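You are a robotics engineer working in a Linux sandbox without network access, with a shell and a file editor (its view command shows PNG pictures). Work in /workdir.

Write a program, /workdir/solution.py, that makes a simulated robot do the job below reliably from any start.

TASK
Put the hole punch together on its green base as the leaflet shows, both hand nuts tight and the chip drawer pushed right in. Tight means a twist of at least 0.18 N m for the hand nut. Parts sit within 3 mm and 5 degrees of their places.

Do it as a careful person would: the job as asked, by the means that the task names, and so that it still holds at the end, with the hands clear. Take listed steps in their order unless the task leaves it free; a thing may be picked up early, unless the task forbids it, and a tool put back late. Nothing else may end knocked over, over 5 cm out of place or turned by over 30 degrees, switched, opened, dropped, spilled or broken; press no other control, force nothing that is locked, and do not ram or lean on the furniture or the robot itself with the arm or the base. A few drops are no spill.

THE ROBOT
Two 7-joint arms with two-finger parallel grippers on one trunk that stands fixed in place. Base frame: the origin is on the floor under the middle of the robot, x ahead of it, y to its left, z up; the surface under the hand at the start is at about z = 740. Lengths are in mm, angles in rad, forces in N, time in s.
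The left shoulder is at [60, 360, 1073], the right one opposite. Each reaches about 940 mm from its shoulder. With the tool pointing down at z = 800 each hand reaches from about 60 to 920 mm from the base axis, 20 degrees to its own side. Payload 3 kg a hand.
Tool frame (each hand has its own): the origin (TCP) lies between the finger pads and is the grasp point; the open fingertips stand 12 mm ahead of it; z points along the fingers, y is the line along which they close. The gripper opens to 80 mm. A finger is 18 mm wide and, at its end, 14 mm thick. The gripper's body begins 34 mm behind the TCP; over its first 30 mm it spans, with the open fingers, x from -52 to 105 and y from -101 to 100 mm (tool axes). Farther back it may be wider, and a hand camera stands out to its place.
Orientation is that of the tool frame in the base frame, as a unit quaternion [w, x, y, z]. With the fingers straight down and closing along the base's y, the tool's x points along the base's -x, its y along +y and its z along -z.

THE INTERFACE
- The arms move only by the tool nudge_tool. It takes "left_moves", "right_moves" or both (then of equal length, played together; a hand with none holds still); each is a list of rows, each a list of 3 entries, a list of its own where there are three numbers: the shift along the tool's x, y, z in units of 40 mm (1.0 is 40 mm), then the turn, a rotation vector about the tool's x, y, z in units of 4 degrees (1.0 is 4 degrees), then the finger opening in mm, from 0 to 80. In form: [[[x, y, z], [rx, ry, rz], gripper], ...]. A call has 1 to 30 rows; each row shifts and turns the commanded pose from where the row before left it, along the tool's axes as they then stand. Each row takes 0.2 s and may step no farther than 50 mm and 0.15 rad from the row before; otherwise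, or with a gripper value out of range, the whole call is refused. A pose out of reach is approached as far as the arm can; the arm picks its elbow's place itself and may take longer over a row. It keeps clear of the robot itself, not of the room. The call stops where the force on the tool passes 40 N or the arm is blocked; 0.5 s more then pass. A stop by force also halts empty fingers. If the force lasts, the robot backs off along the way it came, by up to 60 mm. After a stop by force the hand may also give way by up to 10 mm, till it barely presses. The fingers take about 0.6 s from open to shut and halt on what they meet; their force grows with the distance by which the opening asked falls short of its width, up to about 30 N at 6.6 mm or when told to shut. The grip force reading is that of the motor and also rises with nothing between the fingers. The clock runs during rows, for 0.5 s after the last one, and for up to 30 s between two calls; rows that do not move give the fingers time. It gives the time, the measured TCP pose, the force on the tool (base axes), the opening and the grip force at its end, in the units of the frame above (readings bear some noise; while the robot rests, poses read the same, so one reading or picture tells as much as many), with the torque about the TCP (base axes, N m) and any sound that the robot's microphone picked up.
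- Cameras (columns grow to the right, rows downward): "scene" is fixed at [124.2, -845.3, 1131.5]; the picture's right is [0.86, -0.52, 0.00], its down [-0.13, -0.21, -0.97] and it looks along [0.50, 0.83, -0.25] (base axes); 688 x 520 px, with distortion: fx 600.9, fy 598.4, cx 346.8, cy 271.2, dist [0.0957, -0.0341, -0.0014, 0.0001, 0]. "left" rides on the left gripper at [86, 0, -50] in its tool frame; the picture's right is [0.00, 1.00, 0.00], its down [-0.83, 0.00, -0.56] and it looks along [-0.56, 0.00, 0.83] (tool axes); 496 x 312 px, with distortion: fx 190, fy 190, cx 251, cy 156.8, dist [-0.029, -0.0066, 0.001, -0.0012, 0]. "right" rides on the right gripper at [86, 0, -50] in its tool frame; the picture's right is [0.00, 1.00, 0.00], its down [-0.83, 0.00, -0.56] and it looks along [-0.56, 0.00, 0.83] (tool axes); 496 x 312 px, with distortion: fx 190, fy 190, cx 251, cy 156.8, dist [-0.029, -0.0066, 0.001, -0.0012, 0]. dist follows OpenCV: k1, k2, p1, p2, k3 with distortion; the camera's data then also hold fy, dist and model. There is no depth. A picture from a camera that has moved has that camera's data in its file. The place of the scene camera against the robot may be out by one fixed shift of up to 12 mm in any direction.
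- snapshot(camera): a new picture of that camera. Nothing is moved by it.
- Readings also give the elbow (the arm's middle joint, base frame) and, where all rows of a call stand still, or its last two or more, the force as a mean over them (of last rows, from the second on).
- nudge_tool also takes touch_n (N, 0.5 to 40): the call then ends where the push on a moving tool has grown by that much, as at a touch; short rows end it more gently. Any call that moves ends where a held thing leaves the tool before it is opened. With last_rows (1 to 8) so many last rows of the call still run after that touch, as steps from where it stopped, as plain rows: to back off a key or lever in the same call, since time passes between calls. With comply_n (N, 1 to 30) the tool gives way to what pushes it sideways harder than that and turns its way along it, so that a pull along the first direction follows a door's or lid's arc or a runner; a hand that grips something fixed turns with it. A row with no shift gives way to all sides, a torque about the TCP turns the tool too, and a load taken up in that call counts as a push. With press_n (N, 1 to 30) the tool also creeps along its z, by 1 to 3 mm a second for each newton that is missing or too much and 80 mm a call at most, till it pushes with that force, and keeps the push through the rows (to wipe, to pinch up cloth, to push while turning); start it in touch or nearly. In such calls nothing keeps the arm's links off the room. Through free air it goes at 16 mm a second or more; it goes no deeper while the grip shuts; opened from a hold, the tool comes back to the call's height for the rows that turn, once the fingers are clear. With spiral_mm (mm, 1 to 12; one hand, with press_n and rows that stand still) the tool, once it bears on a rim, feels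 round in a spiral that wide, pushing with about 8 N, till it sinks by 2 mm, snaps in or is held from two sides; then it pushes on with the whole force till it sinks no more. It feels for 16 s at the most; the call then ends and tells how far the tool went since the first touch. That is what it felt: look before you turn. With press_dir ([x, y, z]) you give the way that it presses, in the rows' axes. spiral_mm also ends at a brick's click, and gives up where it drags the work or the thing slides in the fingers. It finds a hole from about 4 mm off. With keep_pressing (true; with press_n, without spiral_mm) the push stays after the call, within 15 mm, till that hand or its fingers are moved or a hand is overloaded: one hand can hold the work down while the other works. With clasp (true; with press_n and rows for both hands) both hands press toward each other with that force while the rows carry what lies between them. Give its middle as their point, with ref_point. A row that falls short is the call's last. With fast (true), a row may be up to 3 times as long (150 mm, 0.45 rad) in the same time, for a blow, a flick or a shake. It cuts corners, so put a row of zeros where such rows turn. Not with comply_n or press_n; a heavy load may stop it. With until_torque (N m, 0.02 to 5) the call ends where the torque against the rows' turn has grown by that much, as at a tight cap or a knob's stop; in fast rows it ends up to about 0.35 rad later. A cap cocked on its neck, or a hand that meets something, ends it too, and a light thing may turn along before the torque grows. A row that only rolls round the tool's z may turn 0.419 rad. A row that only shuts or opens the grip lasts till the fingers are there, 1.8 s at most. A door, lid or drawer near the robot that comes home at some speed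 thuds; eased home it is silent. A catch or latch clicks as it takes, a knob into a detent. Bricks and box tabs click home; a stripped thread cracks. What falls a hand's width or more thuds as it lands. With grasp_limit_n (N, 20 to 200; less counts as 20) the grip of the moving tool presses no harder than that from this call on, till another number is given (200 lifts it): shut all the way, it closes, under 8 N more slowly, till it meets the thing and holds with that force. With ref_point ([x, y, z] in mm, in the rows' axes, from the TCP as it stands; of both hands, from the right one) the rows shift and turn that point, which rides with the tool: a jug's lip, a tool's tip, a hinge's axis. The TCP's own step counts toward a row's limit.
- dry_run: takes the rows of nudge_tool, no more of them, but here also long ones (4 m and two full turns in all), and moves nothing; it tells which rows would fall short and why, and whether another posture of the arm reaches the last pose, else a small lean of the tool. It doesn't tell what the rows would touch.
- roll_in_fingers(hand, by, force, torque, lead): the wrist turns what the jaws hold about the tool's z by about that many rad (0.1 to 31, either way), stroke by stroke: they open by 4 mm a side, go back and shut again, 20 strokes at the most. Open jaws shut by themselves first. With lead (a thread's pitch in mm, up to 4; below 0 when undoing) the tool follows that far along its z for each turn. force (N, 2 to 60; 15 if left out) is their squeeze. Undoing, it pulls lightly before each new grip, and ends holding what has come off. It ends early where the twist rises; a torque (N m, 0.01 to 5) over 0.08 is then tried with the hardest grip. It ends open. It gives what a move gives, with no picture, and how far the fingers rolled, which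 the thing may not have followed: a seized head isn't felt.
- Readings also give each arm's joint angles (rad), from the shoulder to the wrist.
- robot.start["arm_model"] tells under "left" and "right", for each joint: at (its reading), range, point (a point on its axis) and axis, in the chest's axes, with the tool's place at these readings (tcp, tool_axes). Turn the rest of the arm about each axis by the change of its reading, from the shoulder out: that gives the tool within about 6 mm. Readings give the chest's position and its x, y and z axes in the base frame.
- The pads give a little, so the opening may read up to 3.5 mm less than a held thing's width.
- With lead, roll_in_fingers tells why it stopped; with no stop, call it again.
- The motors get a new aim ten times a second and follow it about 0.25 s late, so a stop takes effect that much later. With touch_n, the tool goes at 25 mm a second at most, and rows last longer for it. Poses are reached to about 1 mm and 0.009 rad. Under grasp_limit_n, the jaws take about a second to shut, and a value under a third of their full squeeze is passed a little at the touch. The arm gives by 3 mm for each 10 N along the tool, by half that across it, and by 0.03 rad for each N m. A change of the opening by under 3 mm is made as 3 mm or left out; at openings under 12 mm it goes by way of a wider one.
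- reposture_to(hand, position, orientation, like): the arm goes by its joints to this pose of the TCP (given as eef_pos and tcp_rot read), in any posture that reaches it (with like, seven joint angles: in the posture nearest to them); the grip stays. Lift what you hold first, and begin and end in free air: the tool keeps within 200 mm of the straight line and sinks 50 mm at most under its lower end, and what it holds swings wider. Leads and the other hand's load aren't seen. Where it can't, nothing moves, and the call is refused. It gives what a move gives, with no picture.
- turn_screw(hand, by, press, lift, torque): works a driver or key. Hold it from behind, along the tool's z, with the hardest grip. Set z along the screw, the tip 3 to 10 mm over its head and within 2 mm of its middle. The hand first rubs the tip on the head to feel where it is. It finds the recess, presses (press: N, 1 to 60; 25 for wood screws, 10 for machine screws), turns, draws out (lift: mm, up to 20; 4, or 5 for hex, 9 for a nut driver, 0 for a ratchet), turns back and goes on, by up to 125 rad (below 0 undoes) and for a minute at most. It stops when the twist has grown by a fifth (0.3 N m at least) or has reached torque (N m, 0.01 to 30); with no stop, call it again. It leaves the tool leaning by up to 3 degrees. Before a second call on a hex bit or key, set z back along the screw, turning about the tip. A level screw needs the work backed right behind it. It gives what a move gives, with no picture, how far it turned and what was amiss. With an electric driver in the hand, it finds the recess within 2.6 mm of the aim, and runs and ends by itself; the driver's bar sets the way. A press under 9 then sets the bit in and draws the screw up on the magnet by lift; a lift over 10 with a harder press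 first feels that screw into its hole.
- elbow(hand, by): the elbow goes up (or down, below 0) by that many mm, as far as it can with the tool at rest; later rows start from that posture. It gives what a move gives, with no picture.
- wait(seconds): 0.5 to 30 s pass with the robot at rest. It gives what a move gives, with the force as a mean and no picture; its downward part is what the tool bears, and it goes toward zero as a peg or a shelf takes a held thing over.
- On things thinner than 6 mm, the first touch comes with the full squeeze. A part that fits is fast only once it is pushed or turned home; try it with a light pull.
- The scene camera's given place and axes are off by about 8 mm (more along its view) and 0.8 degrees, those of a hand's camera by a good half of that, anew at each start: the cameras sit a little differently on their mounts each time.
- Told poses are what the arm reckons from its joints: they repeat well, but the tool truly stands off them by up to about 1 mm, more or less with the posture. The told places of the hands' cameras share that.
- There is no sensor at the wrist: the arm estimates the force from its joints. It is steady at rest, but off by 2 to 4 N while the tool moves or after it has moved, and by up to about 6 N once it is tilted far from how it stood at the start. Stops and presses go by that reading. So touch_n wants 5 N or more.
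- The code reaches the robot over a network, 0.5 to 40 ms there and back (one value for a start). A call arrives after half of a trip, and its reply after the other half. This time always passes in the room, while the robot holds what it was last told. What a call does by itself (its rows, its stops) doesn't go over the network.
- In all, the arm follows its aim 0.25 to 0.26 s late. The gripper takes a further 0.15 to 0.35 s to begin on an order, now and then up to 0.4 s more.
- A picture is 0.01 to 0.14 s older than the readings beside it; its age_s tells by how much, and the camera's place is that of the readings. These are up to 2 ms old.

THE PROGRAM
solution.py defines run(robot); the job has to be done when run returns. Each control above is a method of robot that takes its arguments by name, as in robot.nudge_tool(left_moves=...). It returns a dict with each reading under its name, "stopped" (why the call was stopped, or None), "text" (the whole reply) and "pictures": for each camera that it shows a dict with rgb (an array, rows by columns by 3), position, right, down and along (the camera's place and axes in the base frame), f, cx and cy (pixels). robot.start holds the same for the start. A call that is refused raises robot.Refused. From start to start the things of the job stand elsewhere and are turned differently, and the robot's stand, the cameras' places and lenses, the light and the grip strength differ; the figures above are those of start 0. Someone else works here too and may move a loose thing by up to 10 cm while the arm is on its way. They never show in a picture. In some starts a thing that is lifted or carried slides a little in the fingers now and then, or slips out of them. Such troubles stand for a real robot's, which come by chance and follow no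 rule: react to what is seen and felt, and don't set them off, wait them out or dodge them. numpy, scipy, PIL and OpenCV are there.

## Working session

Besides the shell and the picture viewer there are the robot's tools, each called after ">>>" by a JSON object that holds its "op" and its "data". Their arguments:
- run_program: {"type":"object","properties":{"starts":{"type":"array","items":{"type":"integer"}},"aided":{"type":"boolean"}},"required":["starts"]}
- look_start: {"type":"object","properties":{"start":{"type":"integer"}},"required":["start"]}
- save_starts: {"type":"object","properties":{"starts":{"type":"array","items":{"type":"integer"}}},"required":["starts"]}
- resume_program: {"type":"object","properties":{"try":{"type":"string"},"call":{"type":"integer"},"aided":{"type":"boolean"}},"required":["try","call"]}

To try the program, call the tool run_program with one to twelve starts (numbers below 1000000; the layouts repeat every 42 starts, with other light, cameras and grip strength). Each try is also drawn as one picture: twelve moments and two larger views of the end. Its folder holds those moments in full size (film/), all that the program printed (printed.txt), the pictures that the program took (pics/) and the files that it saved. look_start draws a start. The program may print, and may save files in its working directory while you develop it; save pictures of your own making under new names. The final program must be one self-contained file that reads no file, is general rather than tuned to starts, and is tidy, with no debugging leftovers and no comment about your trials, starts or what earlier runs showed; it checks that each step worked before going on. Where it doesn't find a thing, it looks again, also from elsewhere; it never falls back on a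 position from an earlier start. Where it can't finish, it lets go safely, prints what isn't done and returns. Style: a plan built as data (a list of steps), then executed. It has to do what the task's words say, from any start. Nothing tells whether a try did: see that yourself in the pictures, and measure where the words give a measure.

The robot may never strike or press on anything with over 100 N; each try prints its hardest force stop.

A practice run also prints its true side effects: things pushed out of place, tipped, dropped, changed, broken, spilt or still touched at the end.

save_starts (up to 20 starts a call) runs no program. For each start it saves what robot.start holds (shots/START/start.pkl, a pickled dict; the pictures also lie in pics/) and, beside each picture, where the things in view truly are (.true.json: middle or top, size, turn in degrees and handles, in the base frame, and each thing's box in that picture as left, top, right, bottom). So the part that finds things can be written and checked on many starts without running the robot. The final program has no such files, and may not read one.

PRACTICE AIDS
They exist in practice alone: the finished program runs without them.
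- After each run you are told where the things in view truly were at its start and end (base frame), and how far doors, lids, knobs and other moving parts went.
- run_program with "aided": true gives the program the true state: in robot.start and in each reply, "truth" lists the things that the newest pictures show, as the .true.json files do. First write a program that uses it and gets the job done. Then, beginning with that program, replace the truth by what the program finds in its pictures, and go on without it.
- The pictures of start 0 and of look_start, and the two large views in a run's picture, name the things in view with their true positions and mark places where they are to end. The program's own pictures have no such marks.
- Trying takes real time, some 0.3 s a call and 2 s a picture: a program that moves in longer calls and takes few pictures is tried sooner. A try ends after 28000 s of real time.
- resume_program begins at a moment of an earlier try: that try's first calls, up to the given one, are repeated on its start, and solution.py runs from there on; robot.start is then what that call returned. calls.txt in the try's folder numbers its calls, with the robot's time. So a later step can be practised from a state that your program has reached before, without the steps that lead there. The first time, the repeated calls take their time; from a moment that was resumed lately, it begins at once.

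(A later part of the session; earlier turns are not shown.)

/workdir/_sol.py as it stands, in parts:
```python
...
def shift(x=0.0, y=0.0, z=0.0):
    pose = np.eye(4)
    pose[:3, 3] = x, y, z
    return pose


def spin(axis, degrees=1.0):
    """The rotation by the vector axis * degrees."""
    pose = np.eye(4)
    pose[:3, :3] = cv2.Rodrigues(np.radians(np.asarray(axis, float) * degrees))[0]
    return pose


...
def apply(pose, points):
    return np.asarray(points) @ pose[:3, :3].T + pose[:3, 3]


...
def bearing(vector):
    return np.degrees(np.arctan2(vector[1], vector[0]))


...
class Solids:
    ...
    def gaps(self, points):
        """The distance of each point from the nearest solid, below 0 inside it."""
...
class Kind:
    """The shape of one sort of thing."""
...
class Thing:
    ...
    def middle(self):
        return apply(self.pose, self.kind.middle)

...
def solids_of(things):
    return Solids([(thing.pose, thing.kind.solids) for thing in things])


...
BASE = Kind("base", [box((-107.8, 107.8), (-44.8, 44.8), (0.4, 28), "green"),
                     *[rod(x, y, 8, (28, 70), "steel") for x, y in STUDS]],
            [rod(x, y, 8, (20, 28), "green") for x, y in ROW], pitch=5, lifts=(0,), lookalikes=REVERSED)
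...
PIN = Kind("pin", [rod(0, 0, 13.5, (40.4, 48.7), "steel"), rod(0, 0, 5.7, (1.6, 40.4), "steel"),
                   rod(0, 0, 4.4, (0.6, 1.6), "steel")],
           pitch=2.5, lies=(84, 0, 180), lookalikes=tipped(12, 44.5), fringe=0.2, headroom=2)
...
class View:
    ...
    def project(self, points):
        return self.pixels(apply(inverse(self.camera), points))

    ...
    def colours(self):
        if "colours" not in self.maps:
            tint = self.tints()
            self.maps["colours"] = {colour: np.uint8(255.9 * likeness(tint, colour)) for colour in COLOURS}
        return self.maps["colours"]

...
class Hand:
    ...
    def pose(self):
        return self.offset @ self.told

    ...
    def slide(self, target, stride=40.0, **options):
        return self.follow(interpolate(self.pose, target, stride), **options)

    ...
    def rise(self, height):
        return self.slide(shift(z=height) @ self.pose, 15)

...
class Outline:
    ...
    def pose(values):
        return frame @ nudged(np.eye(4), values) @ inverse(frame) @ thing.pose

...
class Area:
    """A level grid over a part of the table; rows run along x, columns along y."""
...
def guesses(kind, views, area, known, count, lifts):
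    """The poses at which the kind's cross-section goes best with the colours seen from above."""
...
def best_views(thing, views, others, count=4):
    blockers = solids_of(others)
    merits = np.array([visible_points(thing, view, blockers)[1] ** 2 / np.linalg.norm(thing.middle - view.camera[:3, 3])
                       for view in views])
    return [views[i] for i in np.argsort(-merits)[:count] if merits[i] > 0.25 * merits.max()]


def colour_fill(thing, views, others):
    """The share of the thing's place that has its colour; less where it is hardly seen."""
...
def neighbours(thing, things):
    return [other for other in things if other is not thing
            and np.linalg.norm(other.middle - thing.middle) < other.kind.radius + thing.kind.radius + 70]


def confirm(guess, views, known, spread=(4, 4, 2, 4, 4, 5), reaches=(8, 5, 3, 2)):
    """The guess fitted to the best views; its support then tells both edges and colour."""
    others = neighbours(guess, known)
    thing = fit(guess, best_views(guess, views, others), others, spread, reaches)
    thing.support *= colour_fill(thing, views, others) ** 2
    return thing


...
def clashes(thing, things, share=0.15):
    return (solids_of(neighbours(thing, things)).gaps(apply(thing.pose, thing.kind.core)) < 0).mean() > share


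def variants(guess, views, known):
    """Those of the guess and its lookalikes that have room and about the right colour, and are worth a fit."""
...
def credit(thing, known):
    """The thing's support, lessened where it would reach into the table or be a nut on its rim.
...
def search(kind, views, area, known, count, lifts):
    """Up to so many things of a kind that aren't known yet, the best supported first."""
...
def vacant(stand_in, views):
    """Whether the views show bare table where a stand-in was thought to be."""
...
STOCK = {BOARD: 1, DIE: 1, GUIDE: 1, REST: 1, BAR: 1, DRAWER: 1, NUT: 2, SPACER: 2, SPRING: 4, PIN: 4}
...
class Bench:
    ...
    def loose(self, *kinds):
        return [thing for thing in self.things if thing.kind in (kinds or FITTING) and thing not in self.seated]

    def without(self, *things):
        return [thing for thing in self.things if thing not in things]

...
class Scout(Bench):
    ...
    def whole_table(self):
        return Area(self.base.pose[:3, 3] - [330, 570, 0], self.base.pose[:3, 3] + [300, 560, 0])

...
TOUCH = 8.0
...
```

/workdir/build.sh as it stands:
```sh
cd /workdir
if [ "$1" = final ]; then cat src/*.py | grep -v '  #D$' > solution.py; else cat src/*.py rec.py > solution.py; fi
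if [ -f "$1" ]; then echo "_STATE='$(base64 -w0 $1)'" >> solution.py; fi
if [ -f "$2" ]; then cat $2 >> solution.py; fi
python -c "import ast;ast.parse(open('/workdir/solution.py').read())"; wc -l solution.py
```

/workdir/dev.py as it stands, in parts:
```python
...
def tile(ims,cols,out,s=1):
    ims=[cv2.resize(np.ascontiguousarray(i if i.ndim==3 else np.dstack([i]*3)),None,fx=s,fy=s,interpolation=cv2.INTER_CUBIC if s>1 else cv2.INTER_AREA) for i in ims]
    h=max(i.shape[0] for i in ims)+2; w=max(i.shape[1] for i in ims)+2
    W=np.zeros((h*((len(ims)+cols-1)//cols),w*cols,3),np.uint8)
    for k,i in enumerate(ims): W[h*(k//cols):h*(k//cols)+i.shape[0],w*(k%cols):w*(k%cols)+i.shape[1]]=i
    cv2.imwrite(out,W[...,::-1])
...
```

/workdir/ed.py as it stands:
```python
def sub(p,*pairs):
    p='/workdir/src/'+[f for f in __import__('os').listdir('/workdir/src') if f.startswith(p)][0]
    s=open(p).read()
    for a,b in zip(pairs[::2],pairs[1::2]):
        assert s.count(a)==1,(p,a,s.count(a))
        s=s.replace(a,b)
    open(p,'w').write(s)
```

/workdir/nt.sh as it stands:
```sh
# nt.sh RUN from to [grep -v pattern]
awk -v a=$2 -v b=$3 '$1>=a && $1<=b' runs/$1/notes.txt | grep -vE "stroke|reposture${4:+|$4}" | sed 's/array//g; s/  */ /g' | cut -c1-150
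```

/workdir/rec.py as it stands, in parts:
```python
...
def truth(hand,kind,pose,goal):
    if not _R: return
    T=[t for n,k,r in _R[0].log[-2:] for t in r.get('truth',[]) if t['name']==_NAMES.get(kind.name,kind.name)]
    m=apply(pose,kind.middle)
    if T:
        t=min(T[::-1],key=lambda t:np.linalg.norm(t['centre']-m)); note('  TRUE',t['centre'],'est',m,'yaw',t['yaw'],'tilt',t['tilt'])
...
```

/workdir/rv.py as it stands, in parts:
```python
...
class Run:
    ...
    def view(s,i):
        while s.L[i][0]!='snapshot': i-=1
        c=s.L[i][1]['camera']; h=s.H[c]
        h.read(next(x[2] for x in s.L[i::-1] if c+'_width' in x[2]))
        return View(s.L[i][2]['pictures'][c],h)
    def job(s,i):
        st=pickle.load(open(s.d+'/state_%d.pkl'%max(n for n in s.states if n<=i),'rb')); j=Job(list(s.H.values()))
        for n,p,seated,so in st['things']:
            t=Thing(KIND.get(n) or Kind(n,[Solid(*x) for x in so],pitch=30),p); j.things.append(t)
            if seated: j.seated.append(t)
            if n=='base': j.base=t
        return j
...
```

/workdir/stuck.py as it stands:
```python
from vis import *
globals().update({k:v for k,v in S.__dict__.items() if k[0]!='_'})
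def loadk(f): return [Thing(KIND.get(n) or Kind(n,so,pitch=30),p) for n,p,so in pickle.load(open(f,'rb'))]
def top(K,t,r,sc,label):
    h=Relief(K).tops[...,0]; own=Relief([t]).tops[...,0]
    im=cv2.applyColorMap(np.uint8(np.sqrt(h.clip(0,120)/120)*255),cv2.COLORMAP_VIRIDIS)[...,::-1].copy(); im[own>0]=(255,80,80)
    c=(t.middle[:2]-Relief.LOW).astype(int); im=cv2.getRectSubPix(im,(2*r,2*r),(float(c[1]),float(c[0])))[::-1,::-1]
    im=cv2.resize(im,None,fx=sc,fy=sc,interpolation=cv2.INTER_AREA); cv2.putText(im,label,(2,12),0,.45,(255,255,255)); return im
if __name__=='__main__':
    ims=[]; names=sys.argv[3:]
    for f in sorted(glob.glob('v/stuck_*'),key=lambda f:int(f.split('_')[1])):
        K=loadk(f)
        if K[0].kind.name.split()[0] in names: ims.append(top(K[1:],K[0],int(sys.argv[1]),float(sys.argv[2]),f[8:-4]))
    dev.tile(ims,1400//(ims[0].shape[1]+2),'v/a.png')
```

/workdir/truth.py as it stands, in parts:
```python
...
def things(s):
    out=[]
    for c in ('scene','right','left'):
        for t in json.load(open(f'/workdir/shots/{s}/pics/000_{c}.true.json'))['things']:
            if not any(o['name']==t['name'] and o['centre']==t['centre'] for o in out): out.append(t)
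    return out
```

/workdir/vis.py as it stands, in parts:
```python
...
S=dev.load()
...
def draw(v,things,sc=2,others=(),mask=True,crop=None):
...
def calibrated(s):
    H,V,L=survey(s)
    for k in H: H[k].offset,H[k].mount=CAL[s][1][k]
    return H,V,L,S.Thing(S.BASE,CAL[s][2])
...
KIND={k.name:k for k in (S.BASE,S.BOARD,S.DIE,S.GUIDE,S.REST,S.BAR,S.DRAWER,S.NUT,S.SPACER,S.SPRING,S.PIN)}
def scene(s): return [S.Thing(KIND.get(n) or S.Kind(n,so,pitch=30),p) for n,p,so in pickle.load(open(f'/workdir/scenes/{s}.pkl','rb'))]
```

```bash
cd /workdir && export OMP_NUM_THREADS=1 OPENBLAS_NUM_THREADS=1 && python - <<'E'
from ed import sub
sub('80','''        hand.rise(2)
        hand.slide(shift(*(way.goal - way.thing.pose)[:3, 3]) @ hand.pose, 8, touch_n=2 * TOUCH)
''','''        x, y, climb = (way.goal - way.thing.pose)[:3, 3]
        hand.rise(2 + climb)
        hand.slide(shift(x, y) @ hand.pose, 8, touch_n=2 * TOUCH)
''')
E
cat truth.py; cat det.py; python - <<'E'
import json,glob,numpy as np
import truth
for s in range(42):
    for t in truth.things(s):
        pass
print(truth.things(4)[:2] if isinstance(truth.things(4),list) else list(truth.things(4).items())[:2])
E
```

```text
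import json,glob,numpy as np
def things(s):
    out=[]
    for c in ('scene','right','left'):
        for t in json.load(open(f'/workdir/shots/{s}/pics/000_{c}.true.json'))['things']:
            if not any(o['name']==t['name'] and o['centre']==t['centre'] for o in out): out.append(t)
    return out
from vis import *
globals().update({k:v for k,v in S.__dict__.items() if k[0]!='_'})
def err(f,T):
    c=[t for t in T if t.kind is f.kind]; t=min(c,key=lambda t:np.linalg.norm(t.middle-f.middle))
    d=np.linalg.norm(t.middle-f.middle); a=angle_between(t.pose[:3,2],f.pose[:3,2])
    if f.kind in(SPRING,NUT,SPACER,PIN): a=min(a,180-a)
    if t.tilt<60: a=abs(min(angle_between(Z,f.pose[:3,2]),180)-t.tilt)
    if not f.kind.round: m=2 if f.kind is REST else 1; a=max(a,abs(wrapped(m*(bearing(t.pose[:3,0])-bearing(f.pose[:3,0]))))/m)
    return d,a
def one(s):
    H,V,L,b=calibrated(s); T=true_things(s); known=[b]; c=b.pose[:3,3]; area=Area(c-[330,570,0],c+[300,560,0]); out=[]; t0=time.time()
    for k,n in ((BOARD,1),(DIE,1),(GUIDE,1),(REST,1),(BAR,1),(DRAWER,1),(NUT,2),(SPACER,2),(SPRING,4),(PIN,4)):
        if k is NUT: known+=find_clutter(V,area,known)
        F=search(k,V,area,known,n,k.lifts); known+=F
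        out.append((k.name,n,[(f.support,*err(f,T),f.pose) for f in F]))
    pickle.dump([(t.kind.name,t.pose,t.kind.solids if t.kind.name in('leaflet','tray') else None) for t in known],open(f'scenes/{s}.pkl','wb'))
    return s,out,time.time()-t0
if __name__=='__main__':
    from multiprocessing import Pool
    cv2.setNumThreads(1)
    ss=[int(a) for a in sys.argv[1:]] or range(42)
    R=Pool(2).map(one,ss,1); pickle.dump(R,open('det.pkl','wb')); print('time',np.mean([r[2] for r in R]))
    for i in range(10):
        good=[];bad=[];msg=[]
        for s,out,_ in R:
            name,n,F=out[i]
            for j,f in enumerate(F):
                ok=f[1]<4.5 and f[2]<(30 if i==9 else 10)
                (good if ok else bad).append(f[:3])
                if j<n and not ok: msg.append('%d(%.2f %.0fmm %.0fdeg)'%(s,*f[:3]))
            if len(F)<n: msg.append('%d:only %d'%(s,len(F)))
        g=np.array(good+[(1,0,0)]); print(name,'good',len(g),'sup',np.percentile(g[:,0],[0,5,50]),'err',g[:,1:].mean(0),'false',np.sort([b[0] for b in bad if b[1]>10])[::-1][:4],*msg[:14])
[{'name': 'die plate', 'centre': [747.0, 98.0, 751.0], 'size': [180.0, 44.0, 6.0], 'yaw': 1.0, 'tilt': 0, 'foot_top_z': [748.0, 754.0], 'box': [247, 272, 354, 301]}, {'name': 'guide block', 'centre': [753.0, 232.0, 780.0], 'size': [180.0, 44.0, 70.0], 'yaw': -156.0, 'tilt': 3, 'foot_top_z': [740.0, 819.0], 'box': [222, 231, 304, 283]}]
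```

```bash
cd /workdir && sh nt.sh 048_start214 0 2000 "refit|sits|off|correction|in hand|twist|at grip|width|insert|stuck" | grep -E "pin|look_for|LOST" | cut -c1-170 | head -70
```

```text
34 found pin 4 (0, 8) (([ 486., -158., 745.]), 0.34) (([ 513., -263., 745.]), 0.34) (([ 870., -367., 745.]), 0.27) (([915., 142., 745.]), 0.07)
91 MOVE pin fit right [ 512.9 -262.9 745.3] -> [501.2 -13. 742.7] w 14 26.0 26.0 cost 0 0 0
350 STEP put a pin through each spring
350 MOVE pin fit left [479.9 -26.8 745.3] -> [720. -66.1 779. ] w 14 26.0 26.0 cost 1 1 1
374 MOVE pin fit left [531.9 25.6 745.3] -> [720. -66.1 779. ] w 14 26.0 26.0 cost 1 0 1
393 MOVE pin fit right [ 486. -158.3 745.3] -> [720. -34.1 779. ] w 14 26.0 26.0 cost 1 1 1
410 MOVE pin fit right [ 869.5 -366.8 745.3] -> [720. -98.1 779. ] w 14 26.0 26.0 cost 1 0 1
425 look_for pin
458 found pin 1 (0, 8) (([911., 110., 761.]), 0.09)
458 found pin 1 (28, 34, 57) (([694., 47., 768.]), 0.08)
458 look_for pin
490 found pin 1 (0, 8) (([724., 466., 753.]), 0.08)
490 MOVE pin lift left [723.7 466.1 753.3] -> [492.7 -4. 742.7] w 50 62.0 62.0 cost 3 0 0
503 found pin 1 (0, 8) (([749., 610., 745.]), 0.13)
503 MOVE pin fit left [749.2 609.9 745.3] -> [719.9 -2.1 779. ] w 14 26.0 26.0 cost 3 1 1
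515 found pin 1 (0, 8) (([749., 627., 745.]), 0.17)
515 MOVE pin fit left [748.8 626.9 745.3] -> [719.9 -2.1 779. ] w 14 26.0 26.0 cost 1 0 1
526 found pin 1 (0, 8) (([659., 560., 745.]), 0.17)
526 MOVE pin fit left [659.5 560.4 745.3] -> [719.9 -2.1 779. ] w 14 26.0 26.0 cost 1 0 1
537 found pin 1 (0, 8) (([660., 625., 745.]), 0.22)
537 MOVE pin fit left [660.5 625.1 745.3] -> [719.9 -2.1 779. ] w 14 26.0 26.0 cost 1 0 1
548 found pin 1 (0, 8) (([750., 627., 745.]), 0.15)
548 found pin 1 (28, 34, 57)
548 look_for pin
584 found pin 1 (0, 8) (([911., 109., 760.]), 0.08)
584 found pin 1 (28, 34, 57) (([694., 47., 769.]), 0.07)
584 look_for pin
616 found pin 1 (0, 8) (([916., 141., 745.]), 0.06)
616 found pin 1 (28, 34, 57) (([690., 30., 794.]), 0.07)
616 look_for pin
648 found pin 1 (0, 8) (([907., 119., 770.]), 0.07)
648 MOVE pin fit left [750.4 626.7 745.3] -> [719.9 -2.1 779. ] w 14 26.0 26.0 cost 1 4 1
671 found pin 1 (0, 8) (([909., 131., 760.]), 0.13)
677 found pin 1 (0, 8) (([909., 134., 759.]), 0.11)
677 found pin 1 (28, 34, 57) (([751., 4., 799.]), 0.08)
677 look_for pin
717 found pin 1 (0, 8) (([916., 142., 745.]), 0.06)
717 found pin 1 (28, 34, 57) (([693., 46., 771.]), 0.08)
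717 look_for pin
749 found pin 1 (0, 8) (([690., 467., 753.]), 0.1)
749 MOVE pin lift left [690.1 467. 753.3] -> [483.7 -13. 742.7] w 14 26.0 26.0 cost 1 0 0
760 found pin 1 (0, 8) (([752., 612., 745.]), 0.12)
760 found pin 1 (28, 34, 57)
760 look_for pin
796 found pin 1 (0, 8) (([682., 36., 760.]), 0.09)
796 found pin 1 (28, 34, 57) (([694., 47., 768.]), 0.08)
796 look_for pin
832 found pin 1 (0, 8) (([911., 110., 761.]), 0.08)
832 MOVE pin fit left [752. 611.7 745.3] -> [479.9 25.2 742.7] w 14 26.0 26.0 cost 0 0 0
846 found pin 1 (0, 8) (([911., 141., 753.]), 0.07)
846 found pin 1 (28, 34, 57) (([748., -1., 820.]), 0.14)
846 UNFINISHED no pin was found in a place where it can be taken Traceback (most recent call last):
```

```bash
cd /workdir && export OMP_NUM_THREADS=1 OPENBLAS_NUM_THREADS=1 && python - <<'E'
import truth,numpy as np
for s in range(42):
    T=truth.things(s); b=[t for t in T if 'base' in t['name']]
    out=[]
    for t in T:
        n=t['name']
        if ('pin' in n and not(80<t['tilt']<88) and t['tilt']>2) or ('spring' in n and 2<t['tilt']<88) or (('nut' in n or 'spacer' in n) and t['tilt']>3):
            out.append((n,t['centre'],t['tilt'],t['yaw'],t['foot_top_z']))
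    if out: print(s,b[0]['centre'][:2] if b else '',*out)
print({t['name'] for t in truth.things(4)})
E
sed -n 1,56p vis.py
```

```text
2  ('hand nut', [698.0, -272.0, 754.0], 29, 138.0, [737.0, 771.0])
4  ('punch pin', [681.0, 44.0, 764.0], 13, 173.0, [739.0, 790.0])
16  ('punch pin', [513.0, -33.0, 749.0], 96, -150.0, [738.0, 760.0])
17  ('punch pin', [704.0, -151.0, 751.0], 90, 100.0, [742.0, 759.0])
18  ('punch pin', [489.0, -280.0, 749.0], 75, 172.0, [735.0, 762.0])
24  ('punch pin', [548.0, 262.0, 764.0], 13, 131.0, [738.0, 790.0])
25  ('hand nut', [729.0, -294.0, 752.0], 20, -95.0, [740.0, 765.0])
33  ('hand nut', [589.0, -306.0, 754.0], 26, -167.0, [739.0, 768.0])
36  ('punch pin', [663.0, -231.0, 749.0], 95, 46.0, [738.0, 760.0]) ('hand nut', [803.0, -217.0, 754.0], 27, -15.0, [739.0, 769.0])
38  ('hand nut', [654.0, -161.0, 753.0], 24, -37.0, [738.0, 769.0])
40  ('punch pin', [679.0, -205.0, 749.0], 75, 156.0, [735.0, 763.0])
{'die plate', 'punch pin', 'hand nut', 'guide block', 'brass spacer', 'press bar', 'return spring', 'chip drawer'}
import dev,glob,numpy as np,cv2,pickle,time,sys
from truth import things
S=dev.load()
class R: pass
def survey(s,d=None):
    L=dev.readlog(d or glob.glob(f'runs/*_start{4200+s}')[0]); r=R(); r.start=L[0][2]
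    H={k:S.Hand(r,k) for k in S.SIDES}; V=[]
    for n,k,rep in L[1:]:
        if 'left_eef_pos' in rep: [h.read(rep) for h in H.values()]
        if n=='snapshot': V.append(S.View(rep['pictures'][k['camera']],H[k['camera']]))
    for k,h in H.items():
        h.table_tint=S.commonest(np.concatenate([S.tints(v.rgb[:200:4,::4]).reshape(-1,3) for v in V if v.hand is h]),[.02,.02,.3])
    return H,V,L
def draw(v,things,sc=2,others=(),mask=True,crop=None):
    im=cv2.resize(np.clip(v.rgb*(170/np.exp(v.hand.table_tint[2])),0,255).astype(np.uint8),None,fx=sc,fy=sc,interpolation=cv2.INTER_CUBIC)
    if mask:
        for c in cv2.findContours(cv2.resize((v.open_pixels()>.5).astype(np.uint8),None,fx=sc,fy=sc,interpolation=0),1,1)[0]: cv2.drawContours(im,[c],0,(0,255,255),1)
    A=[]
    for t in things:
        o=S.Outline(v,t.kind,t.pose,S.solids_of([x for x in [*things,*others] if x is not t]),2)
        if not len(o.points): continue
        g,w=o.pull(np.zeros(len(o.points)),.6); A.append(o.anchors)
        for a,ww in zip(o.anchors,w):
            x,y=np.round((a+.5)*sc-.5).astype(int); im[max(y-1,0):y+1,max(x-1,0):x+1]=(0,255,0) if ww>.25 else (255,0,255)
    if crop:
        c=(v.project(things[0].middle)*sc).astype(int); im=cv2.getRectSubPix(im,(crop,crop),(float(c[0]),float(c[1])))
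    return im
CAL=pickle.load(open('/workdir/cal7.pkl','rb')) if glob.glob('/workdir/cal7.pkl') else None
def calibrated(s):
    H,V,L=survey(s)
    for k in H: H[k].offset,H[k].mount=CAL[s][1][k]
    return H,V,L,S.Thing(S.BASE,CAL[s][2])
def truths(L,s=None):
    out=[]
    for t in [t for n,k,r in L for t in r.get('truth',[])]+(things(s) if s is not None else []):
        if not any(o['name']==t['name'] and np.linalg.norm(np.subtract(o['centre'],t['centre']))<4 for o in out): out.append(t)
    return out
TR=pickle.load(open('/workdir/truth.pkl','rb'))
KN={'die plate':S.DIE,'guide block':S.GUIDE,'brass spacer':S.SPACER,'return spring':S.SPRING,'punch pin':S.PIN,'press bar':S.BAR,'chip drawer':S.DRAWER,'hand nut':S.NUT}
def true_thing(t):
    k=KN[t['name']]; R=S.spin(S.Z,t['yaw'])
    if t['tilt']>60: R=R@S.spin(S.X,t['tilt'])
    th=S.Thing(k,S.shift(*t['centre'])@R@S.shift(*-k.middle)); return th
def true_things(s,T=None):
    T=[true_thing(t) for t in (T or TR[s]) if t['name'] in KN]
    a,b=sorted([t for t in T if t.kind is S.SPACER],key=lambda t:t.pose[0,3])
    board=S.Thing(S.BOARD,S.shift(*b.pose[:2,3],740)@S.spin(S.Z,S.bearing(b.pose[:3,0])+90)@S.shift(22,46,0))
    d=[t for t in T if t.kind is S.DIE][0]; rest=S.Thing(S.REST,d.pose@S.shift(0,38,-8))
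    return T+[board,rest]
def best_views(V,t,others,n=4):
    sc=[]
    for v in V:
        p=S.apply(t.pose,t.kind.points[::max(1,len(t.kind.points)//40)]); e=v.camera[:3,3]
        sc.append((v.shows(v.project(p))&~S.solids_of(others).crossed(p,e)).mean()**2/np.linalg.norm(t.middle-e))
    return [V[i] for i in np.argsort(sc)[::-1][:n] if sc[i]>0]
KIND={k.name:k for k in (S.BASE,S.BOARD,S.DIE,S.GUIDE,S.REST,S.BAR,S.DRAWER,S.NUT,S.SPACER,S.SPRING,S.PIN)}
```

```bash
cd /workdir && export OMP_NUM_THREADS=1 OPENBLAS_NUM_THREADS=1 && cat > t25.py <<'E'
from rv import *
r=Run('048_start214'); j=r.job(34)
V=[r.view(i) for i in range(3,35) if r.L[i][0]=='snapshot']
c=np.array([681,44,764.]); known=j.without(*j.loose(PIN))
A=Area(c-40,c+40)
for g in guesses(PIN,V,A,known,10,(0,)):
    print('guess',g.middle.round(),g.tilt,[ (round(colour_fill(t,V,neighbours(g,known)),2),int(clashes(t,known,.25))) for t in [Thing(PIN,g.pose@turn) for turn in (np.eye(4),*PIN.lookalikes)]])
best=[]
for yaw in range(0,360,45):
    t=Thing(PIN,shift(*c)@spin(Z,yaw)@spin(X,13)@shift(*-PIN.middle)); f=confirm(t,V,known)
    print(yaw,f.middle.round(1),round(f.tilt),'sup %.2f fill %.2f credit %.2f'%(f.support,colour_fill(f,V,known),credit(f,known))); best.append(f)
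f=max(best,key=lambda f:f.support)
ims=[]
for v in best_views(f,V,known,6):
    ims.append(draw(v,[f],4,known,False,280)); p=v.project(f.middle)
    ims.append(cv2.resize(cv2.getRectSubPix(np.dstack([v.colours()['steel']]*3),(70,70),(float(p[0]),float(p[1]))),None,fx=4,fy=4))
dev.tile(ims,4,'v/a.png')
E
python t25.py
```

```text
guess [687.  46. 764.] 0.0 [(np.float64(0.79), 1), (np.float64(0.78), 1), (np.float64(0.78), 1), (np.float64(0.59), 0), (np.float64(0.79), 1)]
guess [713.  76. 764.] 0.0 [(np.float64(0.74), 0), (np.float64(0.78), 0), (np.float64(0.6), 0), (np.float64(0.75), 0), (np.float64(0.74), 0)]
guess [671.  76. 764.] 0.0 [(np.float64(0.66), 0), (np.float64(0.74), 0), (np.float64(0.5), 0), (np.float64(0.64), 0), (np.float64(0.68), 0)]
guess [689.  76. 764.] 0.0 [(np.float64(0.68), 0), (np.float64(0.73), 0), (np.float64(0.54), 0), (np.float64(0.69), 0), (np.float64(0.69), 0)]
guess [657.  52. 764.] 0.0 [(np.float64(0.2), 0), (np.float64(0.21), 0), (np.float64(0.19), 0), (np.float64(0.22), 0), (np.float64(0.2), 0)]
0 [682.3  45.7 763.6] 10 sup 0.07 fill 0.54 credit 0.07
45 [681.4  44.7 763.9] 12 sup 0.08 fill 0.54 credit 0.08
90 [681.   44.2 764.2] 13 sup 0.07 fill 0.55 credit 0.07
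135 [681.6  42.  764.3] 13 sup 0.06 fill 0.56 credit 0.06
180 [681.7  43.7 765.7] 10 sup 0.05 fill 0.58 credit 0.05
225 [683.9  42.5 766.6] 16 sup 0.07 fill 0.61 credit 0.07
270 [683.4  45.5 767.8] 9 sup 0.05 fill 0.56 credit 0.05
315 [686.5  46.5 764. ] 8 sup 0.17 fill 0.72 credit 0.17
```

View /workdir/v/a.png

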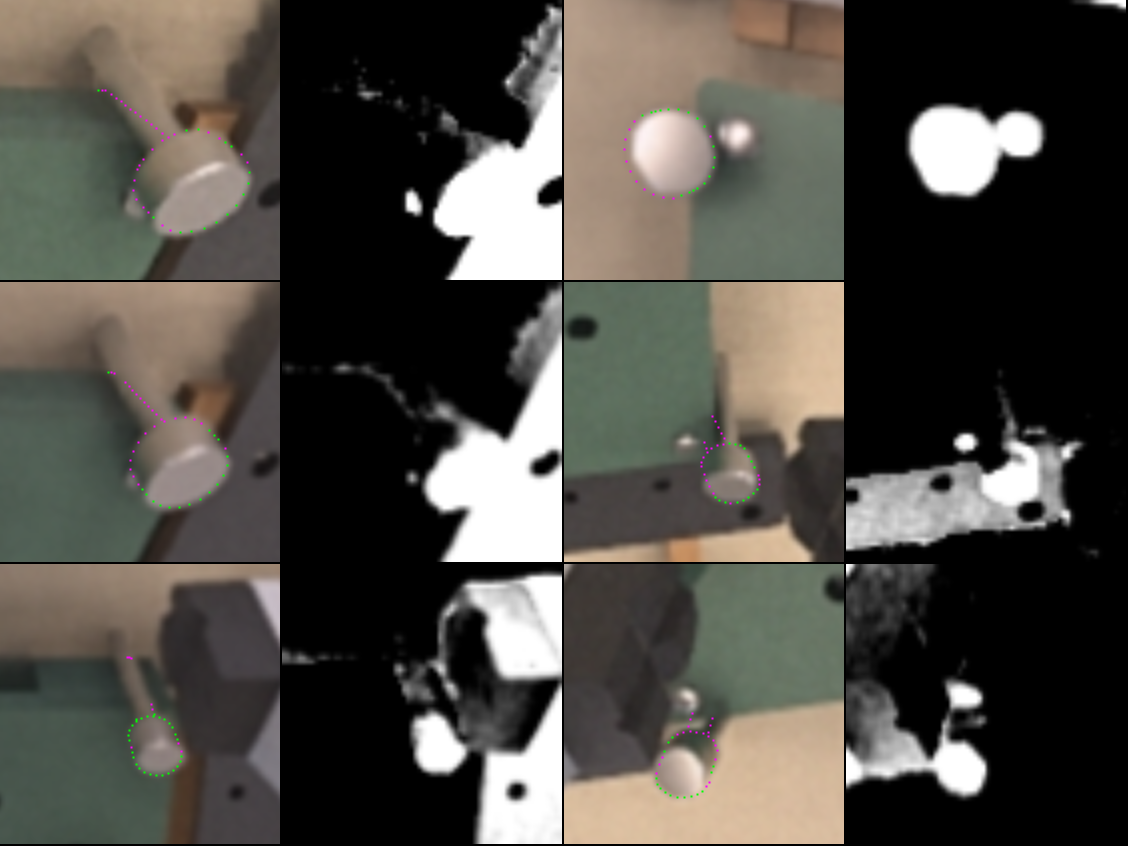

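```bash
cd /workdir && export OMP_NUM_THREADS=1 OPENBLAS_NUM_THREADS=1 && python - <<'E'
from ed import sub
sub('45','''    """The pixels of those of the thing's inner points that a view shows, and their share of all."""
    points = apply(thing.pose, thing.kind.core)
''','''    """The pixels of those of the thing's inner points that a view shows, and their share of all.

    Upright steel mirrors the table, so of a standing pin only the head counts.
    """
    points = apply(thing.pose, thing.kind.core)
    if thing.kind is PIN and thing.tilt < 45:
        points = points[thing.kind.core[:, 2] > 42]
''')
E
python t25.py; cp det.pkl det_old.pkl; tail -11 det.txt | cut -c1-330; cp -r scenes scenes_old; time timeout 570 python det.py > det_new.txt 2>&1; cut -c1-330 det_new.txt
```

```text
guess [687.  46. 764.] 0.0 [(np.float64(0.92), 1), (np.float64(0.91), 1), (np.float64(0.93), 1), (np.float64(0.92), 0), (np.float64(0.92), 1)]
guess [713.  76. 764.] 0.0 [(np.float64(0.73), 0), (np.float64(0.73), 0), (np.float64(0.73), 0), (np.float64(0.72), 0), (np.float64(0.73), 0)]
guess [671.  76. 764.] 0.0 [(np.float64(0.69), 0), (np.float64(0.68), 0), (np.float64(0.69), 0), (np.float64(0.69), 0), (np.float64(0.69), 0)]
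guess [689.  76. 764.] 0.0 [(np.float64(0.68), 0), (np.float64(0.68), 0), (np.float64(0.68), 0), (np.float64(0.68), 0), (np.float64(0.68), 0)]
guess [657.  52. 764.] 0.0 [(np.float64(0.46), 0), (np.float64(0.44), 0), (np.float64(0.47), 0), (np.float64(0.47), 0), (np.float64(0.46), 0)]
0 [682.5  46.4 763.7] 10 sup 0.18 fill 0.86 credit 0.18
45 [682.2  46.  763.7] 10 sup 0.18 fill 0.87 credit 0.18
90 [681.   44.2 764.2] 13 sup 0.18 fill 0.87 credit 0.18
135 [681.6  42.  764.3] 13 sup 0.16 fill 0.89 credit 0.16
180 [681.1  42.7 764.4] 18 sup 0.05 fill 0.79 credit 0.05
225 [682.8  47.5 762. ] 17 sup 0.03 fill 0.51 credit 0.03
270 [682.6  48.  762.7] 14 sup 0.02 fill 0.44 credit 0.02
315 [681.   46.3 766.7] 13 sup 0.02 fill 0.52 credit 0.02
time 13.543790147418068
board good 43 sup [0.22 0.25 0.29] err [1.06 0.7 ] false []
die plate good 43 sup [0.3  0.33 0.38] err [0.73 0.58] false []
guide block good 43 sup [0.23 0.25 0.31] err [0.92 0.83] false []
slat rest good 43 sup [0.24 0.26 0.31] err [1.2 0.7] false []
press bar good 43 sup [0.22 0.23 0.29] err [0.72 0.76] false []
chip drawer good 43 sup [0.43 0.47 0.53] err [0.91 1.46] false []
hand nut good 84 sup [0.17 0.22 0.35] err [0.8  2.66] false [] 18(0.18 2mm 12deg)
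spacer good 85 sup [0.16 0.19 0.25] err [0.95 1.84] false []
spring good 168 sup [0.2  0.36 0.53] err [1.03 1.89] false [] 22(0.42 8mm 8deg)
pin good 166 sup [0.13 0.2  0.3 ] err [1.14 3.16] false [0.15 0.14] 3(0.14 217mm 89deg) 24(0.16 9mm 7deg) 35(0.15 152mm 81deg)
time 25.65018427939642
board good 43 sup [0.19 0.23 0.27] err [0.74 0.22] false []
die plate good 43 sup [0.3  0.33 0.38] err [0.61 0.23] false []
guide block good 38 sup [0.16 0.24 0.3 ] err [0.73 1.85] false [] 10(0.42 1mm 14deg) 15(0.36 1mm 13deg) 29(0.30 1mm 12deg) 33(0.25 1mm 13deg) 34(0.31 1mm 17deg)
slat rest good 43 sup [0.23 0.24 0.29] err [0.65 0.26] false []
press bar good 43 sup [0.21 0.23 0.28] err [0.54 0.22] false []
chip drawer good 43 sup [0.41 0.43 0.5 ] err [0.54 0.24] false []
hand nut good 79 sup [0.2  0.22 0.33] err [0.58 0.  ] false [] 0(0.31 1mm 10deg) 2(0.35 1mm 30deg) 25(0.33 0mm 21deg) 33(0.28 2mm 20deg) 36(0.43 1mm 28deg) 38(0.31 1mm 22deg)
spacer good 85 sup [0.17 0.19 0.25] err [0.74 0.  ] false []
spring good 169 sup [0.19 0.38 0.58] err [0.6  0.01] false []
pin good 167 sup [0.1  0.2  0.33] err [0.76 2.12] false [0.01] 16(0.01 24mm 84deg) 24(0.30 6mm 0deg)
real	9m13.316s
user	17m48.588s
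sys	0m4.133s
```

```bash
cd /workdir && export OMP_NUM_THREADS=1 OPENBLAS_NUM_THREADS=1 && cat > t26.py <<'E'
from vis import *
globals().update({k:v for k,v in S.__dict__.items() if k[0]!='_'})
s=int(sys.argv[1]); c=np.array(eval(sys.argv[2]),float); yaw,tilt=eval(sys.argv[3])
H,V,L,b=calibrated(s); known=[t for t in scene(s) if t.kind is not PIN]
A=Area(c-50,c+50)
for g in guesses(PIN,V,A,known,10,(0,8)):
    print('guess',g.middle.round(),round(g.tilt),round(bearing(g.pose[:3,2])),[ (round(float(colour_fill(t,V,neighbours(g,known))),2),int(clashes(t,known,.25))) for t in [Thing(PIN,g.pose@turn) for turn in (np.eye(4),*PIN.lookalikes)]],[(f.middle.round().tolist(),round(f.tilt),round(float(f.support),2)) for f in [confirm(v,V,known) for v in variants(g,V,known)]])
best=[]
for y in ([yaw] if tilt>45 else range(0,360,45)):
    t=Thing(PIN,shift(*c)@spin(Z,y)@spin(X,tilt)@shift(*-PIN.middle)); f=confirm(t,V,known)
    print(y,f.middle.round(1),round(f.tilt),'sup %.2f fill %.2f credit %.2f'%(f.support,colour_fill(f,V,known),credit(f,known))); best.append(f)
f=max(best,key=lambda f:f.support)
ims=[]
for v in best_views(f,V,known,4):
    ims.append(draw(v,[f],4,known,False,280)); p=v.project(f.middle)
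    ims.append(cv2.resize(cv2.getRectSubPix(np.dstack([v.colours()['steel']]*3),(70,70),(float(p[0]),float(p[1]))),None,fx=4,fy=4))
dev.tile(ims,4,'v/a.png')
E
python t26.py 24 548,262,764 0,13; python t26.py 16 513,-33,749 " -150,96"
```

```text
guess [548. 256. 764.] 0 0 [(0.89, 1), (0.88, 0), (0.91, 1), (0.9, 1), (0.89, 1)] [([549.0, 259.0, 765.0], 8, 0.38)]
guess [590. 306. 772.] 180 -90 [(0.52, 0), (0.52, 1), (0.59, 1), (0.51, 1), (0.5, 1)] [([589.0, 308.0, 770.0], 173, 0.03)]
guess [546. 252. 772.] 0 0 [(0.79, 1), (0.78, 0), (0.79, 1), (0.79, 1), (0.79, 1)] [([548.0, 259.0, 772.0], 13, 0.21)]
guess [544. 262. 772.] 180 -90 [(0.5, 0), (0.69, 0), (0.46, 0), (0.32, 0), (0.61, 0)] [([545.0, 259.0, 772.0], 173, 0.11)]
guess [544. 264. 764.] 180 -90 [(0.42, 0), (0.63, 0), (0.36, 0), (0.27, 0), (0.53, 0)] [([544.0, 260.0, 765.0], 173, 0.11)]
guess [504. 282. 764.] 0 0 [(0.68, 0), (0.66, 0), (0.7, 0), (0.69, 0), (0.66, 0)] [([504.0, 282.0, 765.0], 14, 0.03), ([497.0, 281.0, 766.0], 13, 0.02)]
guess [560. 278. 753.] 84 -138 [(0.34, 0), (0.3, 0), (0.3, 0), (0.25, 0), (0.22, 0)] []
guess [502. 274. 772.] 0 0 [(0.62, 0), (0.62, 0), (0.64, 0), (0.64, 0), (0.59, 0)] [([498.0, 279.0, 773.0], 10, 0.02), ([500.0, 272.0, 774.0], 15, 0.02)]
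guess [502. 304. 772.] 180 -90 [(0.42, 0), (0.45, 0), (0.4, 0), (0.43, 0), (0.4, 0)] []
guess [558. 278. 745.] 84 -138 [(0.32, 0), (0.35, 0), (0.26, 0), (0.23, 0), (0.21, 0)] []
0 [548.6 259.1 764.5] 9 sup 0.38 fill 0.89 credit 0.38
45 [548.1 258.8 764.5] 8 sup 0.37 fill 0.89 credit 0.37
90 [547.1 257.8 764.5] 6 sup 0.34 fill 0.90 credit 0.34
135 [546.2 256.  764.1] 8 sup 0.25 fill 0.91 credit 0.25
180 [547.1 254.9 764.2] 17 sup 0.11 fill 0.75 credit 0.11
225 [549.5 258.6 765.7] 8 sup 0.09 fill 0.75 credit 0.09
270 [549.  258.8 764.3] 7 sup 0.34 fill 0.91 credit 0.34
315 [548.9 258.9 764.5] 8 sup 0.40 fill 0.90 credit 0.40
guess [503. -19. 764.] 180 -90 [(0.5, 0), (0.51, 0), (0.56, 0), (0.49, 0), (0.63, 0)] [([507.0, -16.0, 766.0], 167, 0.07)]
guess [503. -15. 772.] 180 -90 [(0.46, 0), (0.47, 0), (0.52, 0), (0.43, 0), (0.6, 0)] [([507.0, -15.0, 766.0], 167, 0.07)]
guess [513. -31. 753.] 84 126 [(0.64, 0), (0.59, 0), (0.69, 0), (0.51, 0), (0.53, 0)] [([512.0, -32.0, 745.0], 79, 0.26)]
guess [511. -33. 745.] 84 126 [(0.79, 0), (0.69, 0), (0.75, 0), (0.59, 0), (0.64, 0)] [([512.0, -32.0, 747.0], 85, 0.28)]
guess [499.   5. 764.] 0 0 [(0.36, 0), (0.39, 0), (0.35, 0), (0.35, 0), (0.38, 0)] []
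guess [497.   9. 772.] 0 0 [(0.34, 0), (0.34, 0), (0.33, 0), (0.34, 0), (0.33, 0)] []
guess [521. -15. 772.] 0 0 [(0.22, 0), (0.23, 0), (0.22, 0), (0.2, 0), (0.23, 0)] []
-150 [513.1 -32.9 749.1] 94 sup 0.16 fill 0.69 credit 0.16
```

View /workdir/v/a.png

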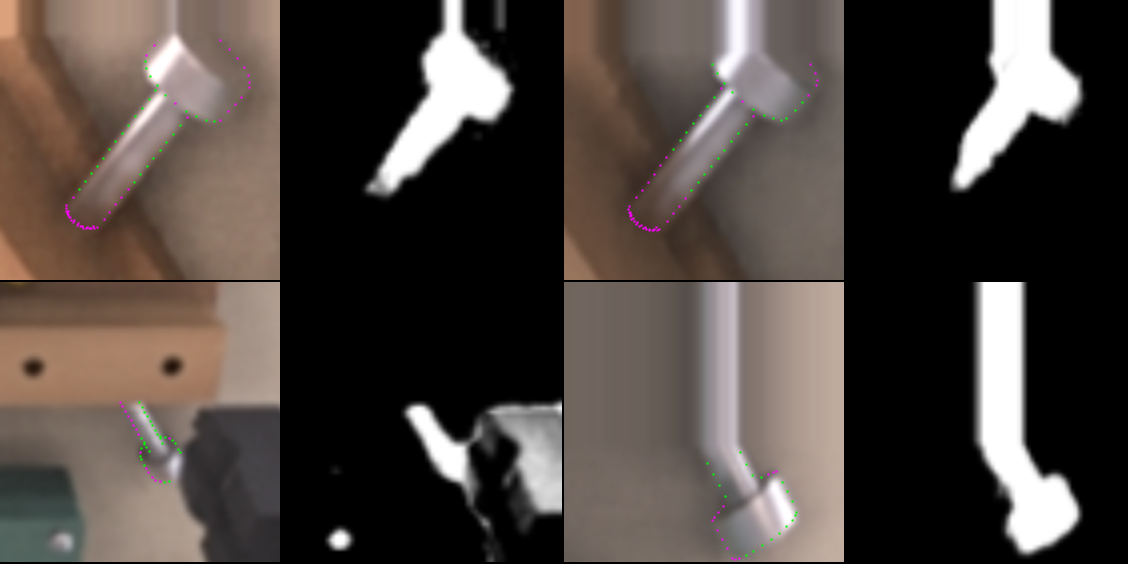

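```bash
cd /workdir && export OMP_NUM_THREADS=1 OPENBLAS_NUM_THREADS=1 && cat > t27.py <<'E'
from vis import *
globals().update({k:v for k,v in S.__dict__.items() if k[0]!='_'})
s=int(sys.argv[1]); c=np.array(eval(sys.argv[2]),float)
H,V,L,b=calibrated(s); known=[t for t in scene(s) if t.kind is not PIN]
p=b.pose[:3,3]; A=Area(p-[330,570,0],p+[300,560,0])
for i,g in enumerate(guesses(PIN,V,A,known,100,(0,8))):
    if np.linalg.norm(g.middle-c)<45:
        print(i,'guess',g.middle.round(),round(g.tilt),[(f.middle.round().tolist(),round(f.tilt),round(float(f.support),2),round(float(credit(f,known)),2)) for f in [confirm(v,V,known) for v in variants(g,V,known)]])
print([(t.middle.round(),round(t.tilt),t.support) for t in search(PIN,V,A,known,4,(0,8))])
E
python t27.py 16 513,-33,749
```

```text
2 guess [502. -18. 764.] 180 [([507.0, -15.0, 766.0], 167, 0.07, 0.07)]
11 guess [504. -16. 772.] 180 [([507.0, -16.0, 767.0], 166, 0.07, 0.07)]
13 guess [512. -32. 753.] 84 [([512.0, -32.0, 747.0], 84, 0.27, 0.27)]
22 guess [510. -32. 745.] 84 [([512.0, -32.0, 747.0], 85, 0.27, 0.27)]
[(array([ 627., -244.,  745.]), 84, np.float64(0.3756556238087195)), (array([660., 253., 745.]), 84, np.float64(0.34903440151556625)), (array([ 782., -163.,  745.]), 84, np.float64(0.27349235800541644)), (array([507., -15., 764.]), 180, np.float64(0.013813032943897798))]
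```

```bash
cd /workdir && export OMP_NUM_THREADS=1 OPENBLAS_NUM_THREADS=1 && python - <<'E'
from ed import sub
sub('45','''            if thing.support > 0.05 and not clashes(thing, known + found):''','''            if thing.support > 0.05 and not clashes(thing, known, 0.25) and not clashes(thing, found):''')
E
python t27.py 16 513,-33,749 | tail -1; cat > t28.py <<'E'
from rv import *
r=Run('048_start214')
for a,b in ((3,35),(426,459),(459,491)):
    j=r.job(425); V=[r.view(i) for i in range(a,b) if r.L[i][0]=='snapshot']
    if a==3: j=r.job(34); j.things=j.without(*[t for t in j.loose(PIN) if t.middle[1]>100])
    print([(t.middle.round(),round(t.tilt),round(t.support,2)) for t in search(PIN,V,j.whole_table(),j.things,3,(0,8))])
E
python t28.py
```

```text
[(array([ 627., -244.,  745.]), 84, np.float64(0.3756556238087195)), (array([660., 253., 745.]), 84, np.float64(0.34903440151556625)), (array([ 782., -163.,  745.]), 84, np.float64(0.27349235800541644)), (array([512., -33., 745.]), 84, np.float64(0.25116696116543474))]
[(array([681.,  44., 764.]), 13, np.float64(0.19)), (array([915., 142., 745.]), 84, np.float64(0.07)), (array([911., 107., 760.]), 101, np.float64(0.07))]
[(array([686.,  29., 756.]), 1, np.float64(0.1)), (array([911., 110., 761.]), 99, np.float64(0.09)), (array([683., 473., 745.]), 84, np.float64(0.02))]
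[(array([907.,  69., 753.]), 84, np.float64(0.11)), (array([724., 466., 753.]), 84, np.float64(0.09)), (array([913., 157., 772.]), 180, np.float64(0.05))]
```

```bash
cd /workdir && export OMP_NUM_THREADS=1 OPENBLAS_NUM_THREADS=1 && python - <<'E'
from ed import sub
sub('15','''@dataclass(eq=False)
class Thing:''','''class StandIn(Kind):
    """The rough shape of something that is no part of the punch."""

    def __init__(self, name, solids):
        super().__init__(name, solids, pitch=30)


@dataclass(eq=False)
class Thing:''')
sub('45','''Kind("leaflet", [sheet, lip], pitch=30)''','''StandIn("leaflet", [sheet, lip])''','''Kind("tray", tiers, pitch=30)''','''StandIn("tray", tiers)''',
'''    That of a pin is also lessened on its tip with nothing to lean on, and among edges of its own colour.
''','''    That of a pin is also lessened on its tip with nothing to lean on, among edges of its own colour and at clutter.
''',
'''    return support * (1 - 0.75 * (solids_of(alike).gaps(points) < 9).mean()) * (1 if propped else 0.3)
''','''    doubt = max(0.75 * (solids_of(alike).gaps(points) < 9).mean(), 0.9 * (solids_of(stand_ins(known)).gaps(points) < 20).mean())
    return support * (1 - doubt) * (1 if propped else 0.3)
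''',
'''def credit(thing, known):''','''def stand_ins(things):
    return [thing for thing in things if isinstance(thing.kind, StandIn)]


def credit(thing, known):''')
sub('70','''        stand_ins = [thing for thing in self.things if thing.kind not in (BASE, *STOCK)]
        self.things = self.without(*[thing for thing in stand_ins if vacant(thing, views)])
''','''        self.things = self.without(*[thing for thing in stand_ins(self.things) if vacant(thing, views)])
''')
E
sed -i 's/Kind(n,\[Solid(\*x) for x in so\],pitch=30)/StandIn(n,[Solid(*x) for x in so])/' rv.py rec.py; sed -i 's/S.Kind(n,so,pitch=30)/S.StandIn(n,so)/' vis.py; cat rec.py; python t28.py
```

```text
import pickle as _pk, time as _tm, traceback as _tb
np.set_printoptions(precision=1,suppress=True,linewidth=200,legacy='1.25')
_NF=[]; _R=[]
def note(*a):
    if not _NF: _NF.append(open('notes.txt','w'))
    print('%d'%(len(_R[0].log)-1) if _R else '',*a,file=_NF[0],flush=True)
_NAMES={'spacer':'brass spacer','spring':'return spring','pin':'punch pin'}
def truth(hand,kind,pose,goal):
    if not _R: return
    T=[t for n,k,r in _R[0].log[-2:] for t in r.get('truth',[]) if t['name']==_NAMES.get(kind.name,kind.name)]
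    m=apply(pose,kind.middle)
    if T:
        t=min(T[::-1],key=lambda t:np.linalg.norm(t['centre']-m)); note('  TRUE',t['centre'],'est',m,'yaw',t['yaw'],'tilt',t['tilt'])
class _Rec:
    def __init__(s,r): s.r=r; s.start=r.start; s.Refused=r.Refused; s.log=[('start',{},s._pack(r.start))]; s.t=_tm.time()
    def _pack(s,r):
        r=dict(r)
        if 'pictures' in r: r['pictures']={c:{**p,'rgb':cv2.imencode('.png',p['rgb'])[1]} for c,p in r['pictures'].items()}
        return r
    def __getattr__(s,n):
        def f(**k):
            t=_tm.time()
            try: r=getattr(s.r,n)(**k)
            except s.Refused as e: note('REFUSED',n,str(e)[:200]); s.log.append((n,k,{'refused':str(e)})); raise
            s.log.append((n,k,{**s._pack(r),'real':_tm.time()-t}))
            x=[l for l in r['text'].split('\n') if 'sound' in l or 'hear' in l]
            if x: note('SOUND',*x)
            return r
        return f
_J=[]
_init=Job.__init__
def _jinit(s,*a): _init(s,*a); _J.append(s)
Job.__init__=_jinit
_run=run
def run(robot):
    r=_Rec(robot); _R.append(r)
    try: _run(r)
    except Exception: note(_tb.format_exc()); print('CRASH')
    finally:
        _pk.dump(r.log,open('log.pkl','wb'))
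        if _J: _pk.dump({h.side:(h.offset,h.mount,h.table_tint) for h in _J[0].hands},open('cal.pkl','wb'))
        note('END real %.0f s, in calls %.0f s'%(_tm.time()-r.t,sum(l[2].get('real',0) for l in r.log)))
_KINDS={k.name:k for k in STOCK}; _KINDS['base']=BASE
def dump_state(job,number):
    st=dict(number=number,cal={h.side:(h.offset,h.mount,h.table_tint,h.opening) for h in job.hands},
      things=[(t.kind.name,t.pose,t in job.seated,None if t.kind.name in _KINDS else [(s.pose,s.half,s.round,s.colour) for s in t.kind.solids]) for t in job.things])
    _pk.dump(st,open('state_%d.pkl'%(len(_R[0].log)-1),'wb'))
def load_state(job):
    if '_STATE' not in globals(): return 0
    import base64; st=_pk.loads(base64.b64decode(_STATE))
    for h in job.hands:
        h.offset,h.mount,h.table_tint,h.opening=st['cal'][h.side]; h.read(h.robot.start)
    for n,p,seated,so in st['things']:
        t=Thing(_KINDS.get(n) or Kind(n,[Solid(*s) for s in so],pitch=30),p); job.things.append(t)
        if seated: job.seated.append(t)
        if n=='base': job.base=t
    return st['number']
_hinit=Hand.__init__
def _h2(s,robot,side):
    if side not in robot.start['pictures']: robot.start['pictures'][side]=robot.r.snapshot(camera=side)['pictures'][side]
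    _hinit(s,robot,side)
Hand.__init__=_h2
[(array([681.,  44., 764.]), 13, np.float64(0.19)), (array([ 628., -472.,  745.]), 84, np.float64(0.08)), (array([915., 142., 745.]), 84, np.float64(0.03))]
[(array([686.,  29., 756.]), 1, np.float64(0.1)), (array([ 629., -471.,  745.]), 84, np.float64(0.07)), (array([ 721., -432.,  750.]), 95, np.float64(0.07))]
[(array([ 628., -470.,  745.]), 84, np.float64(0.02)), (array([913., 157., 772.]), 180, np.float64(0.03)), (array([ 912., -221.,  773.]), 156, np.float64(0.03))]
```

```bash
cd /workdir && sed -i 's/Kind(n,\[Solid(\*s) for s in so\],pitch=30)/StandIn(n,[Solid(*s) for s in so])/' rec.py && sed -i "s/Kind(n,so,pitch=30)/StandIn(n,so)/" stuck.py && sh build.sh runs/048_start180/state_148.pkl
```

```text
2096 solution.py
```

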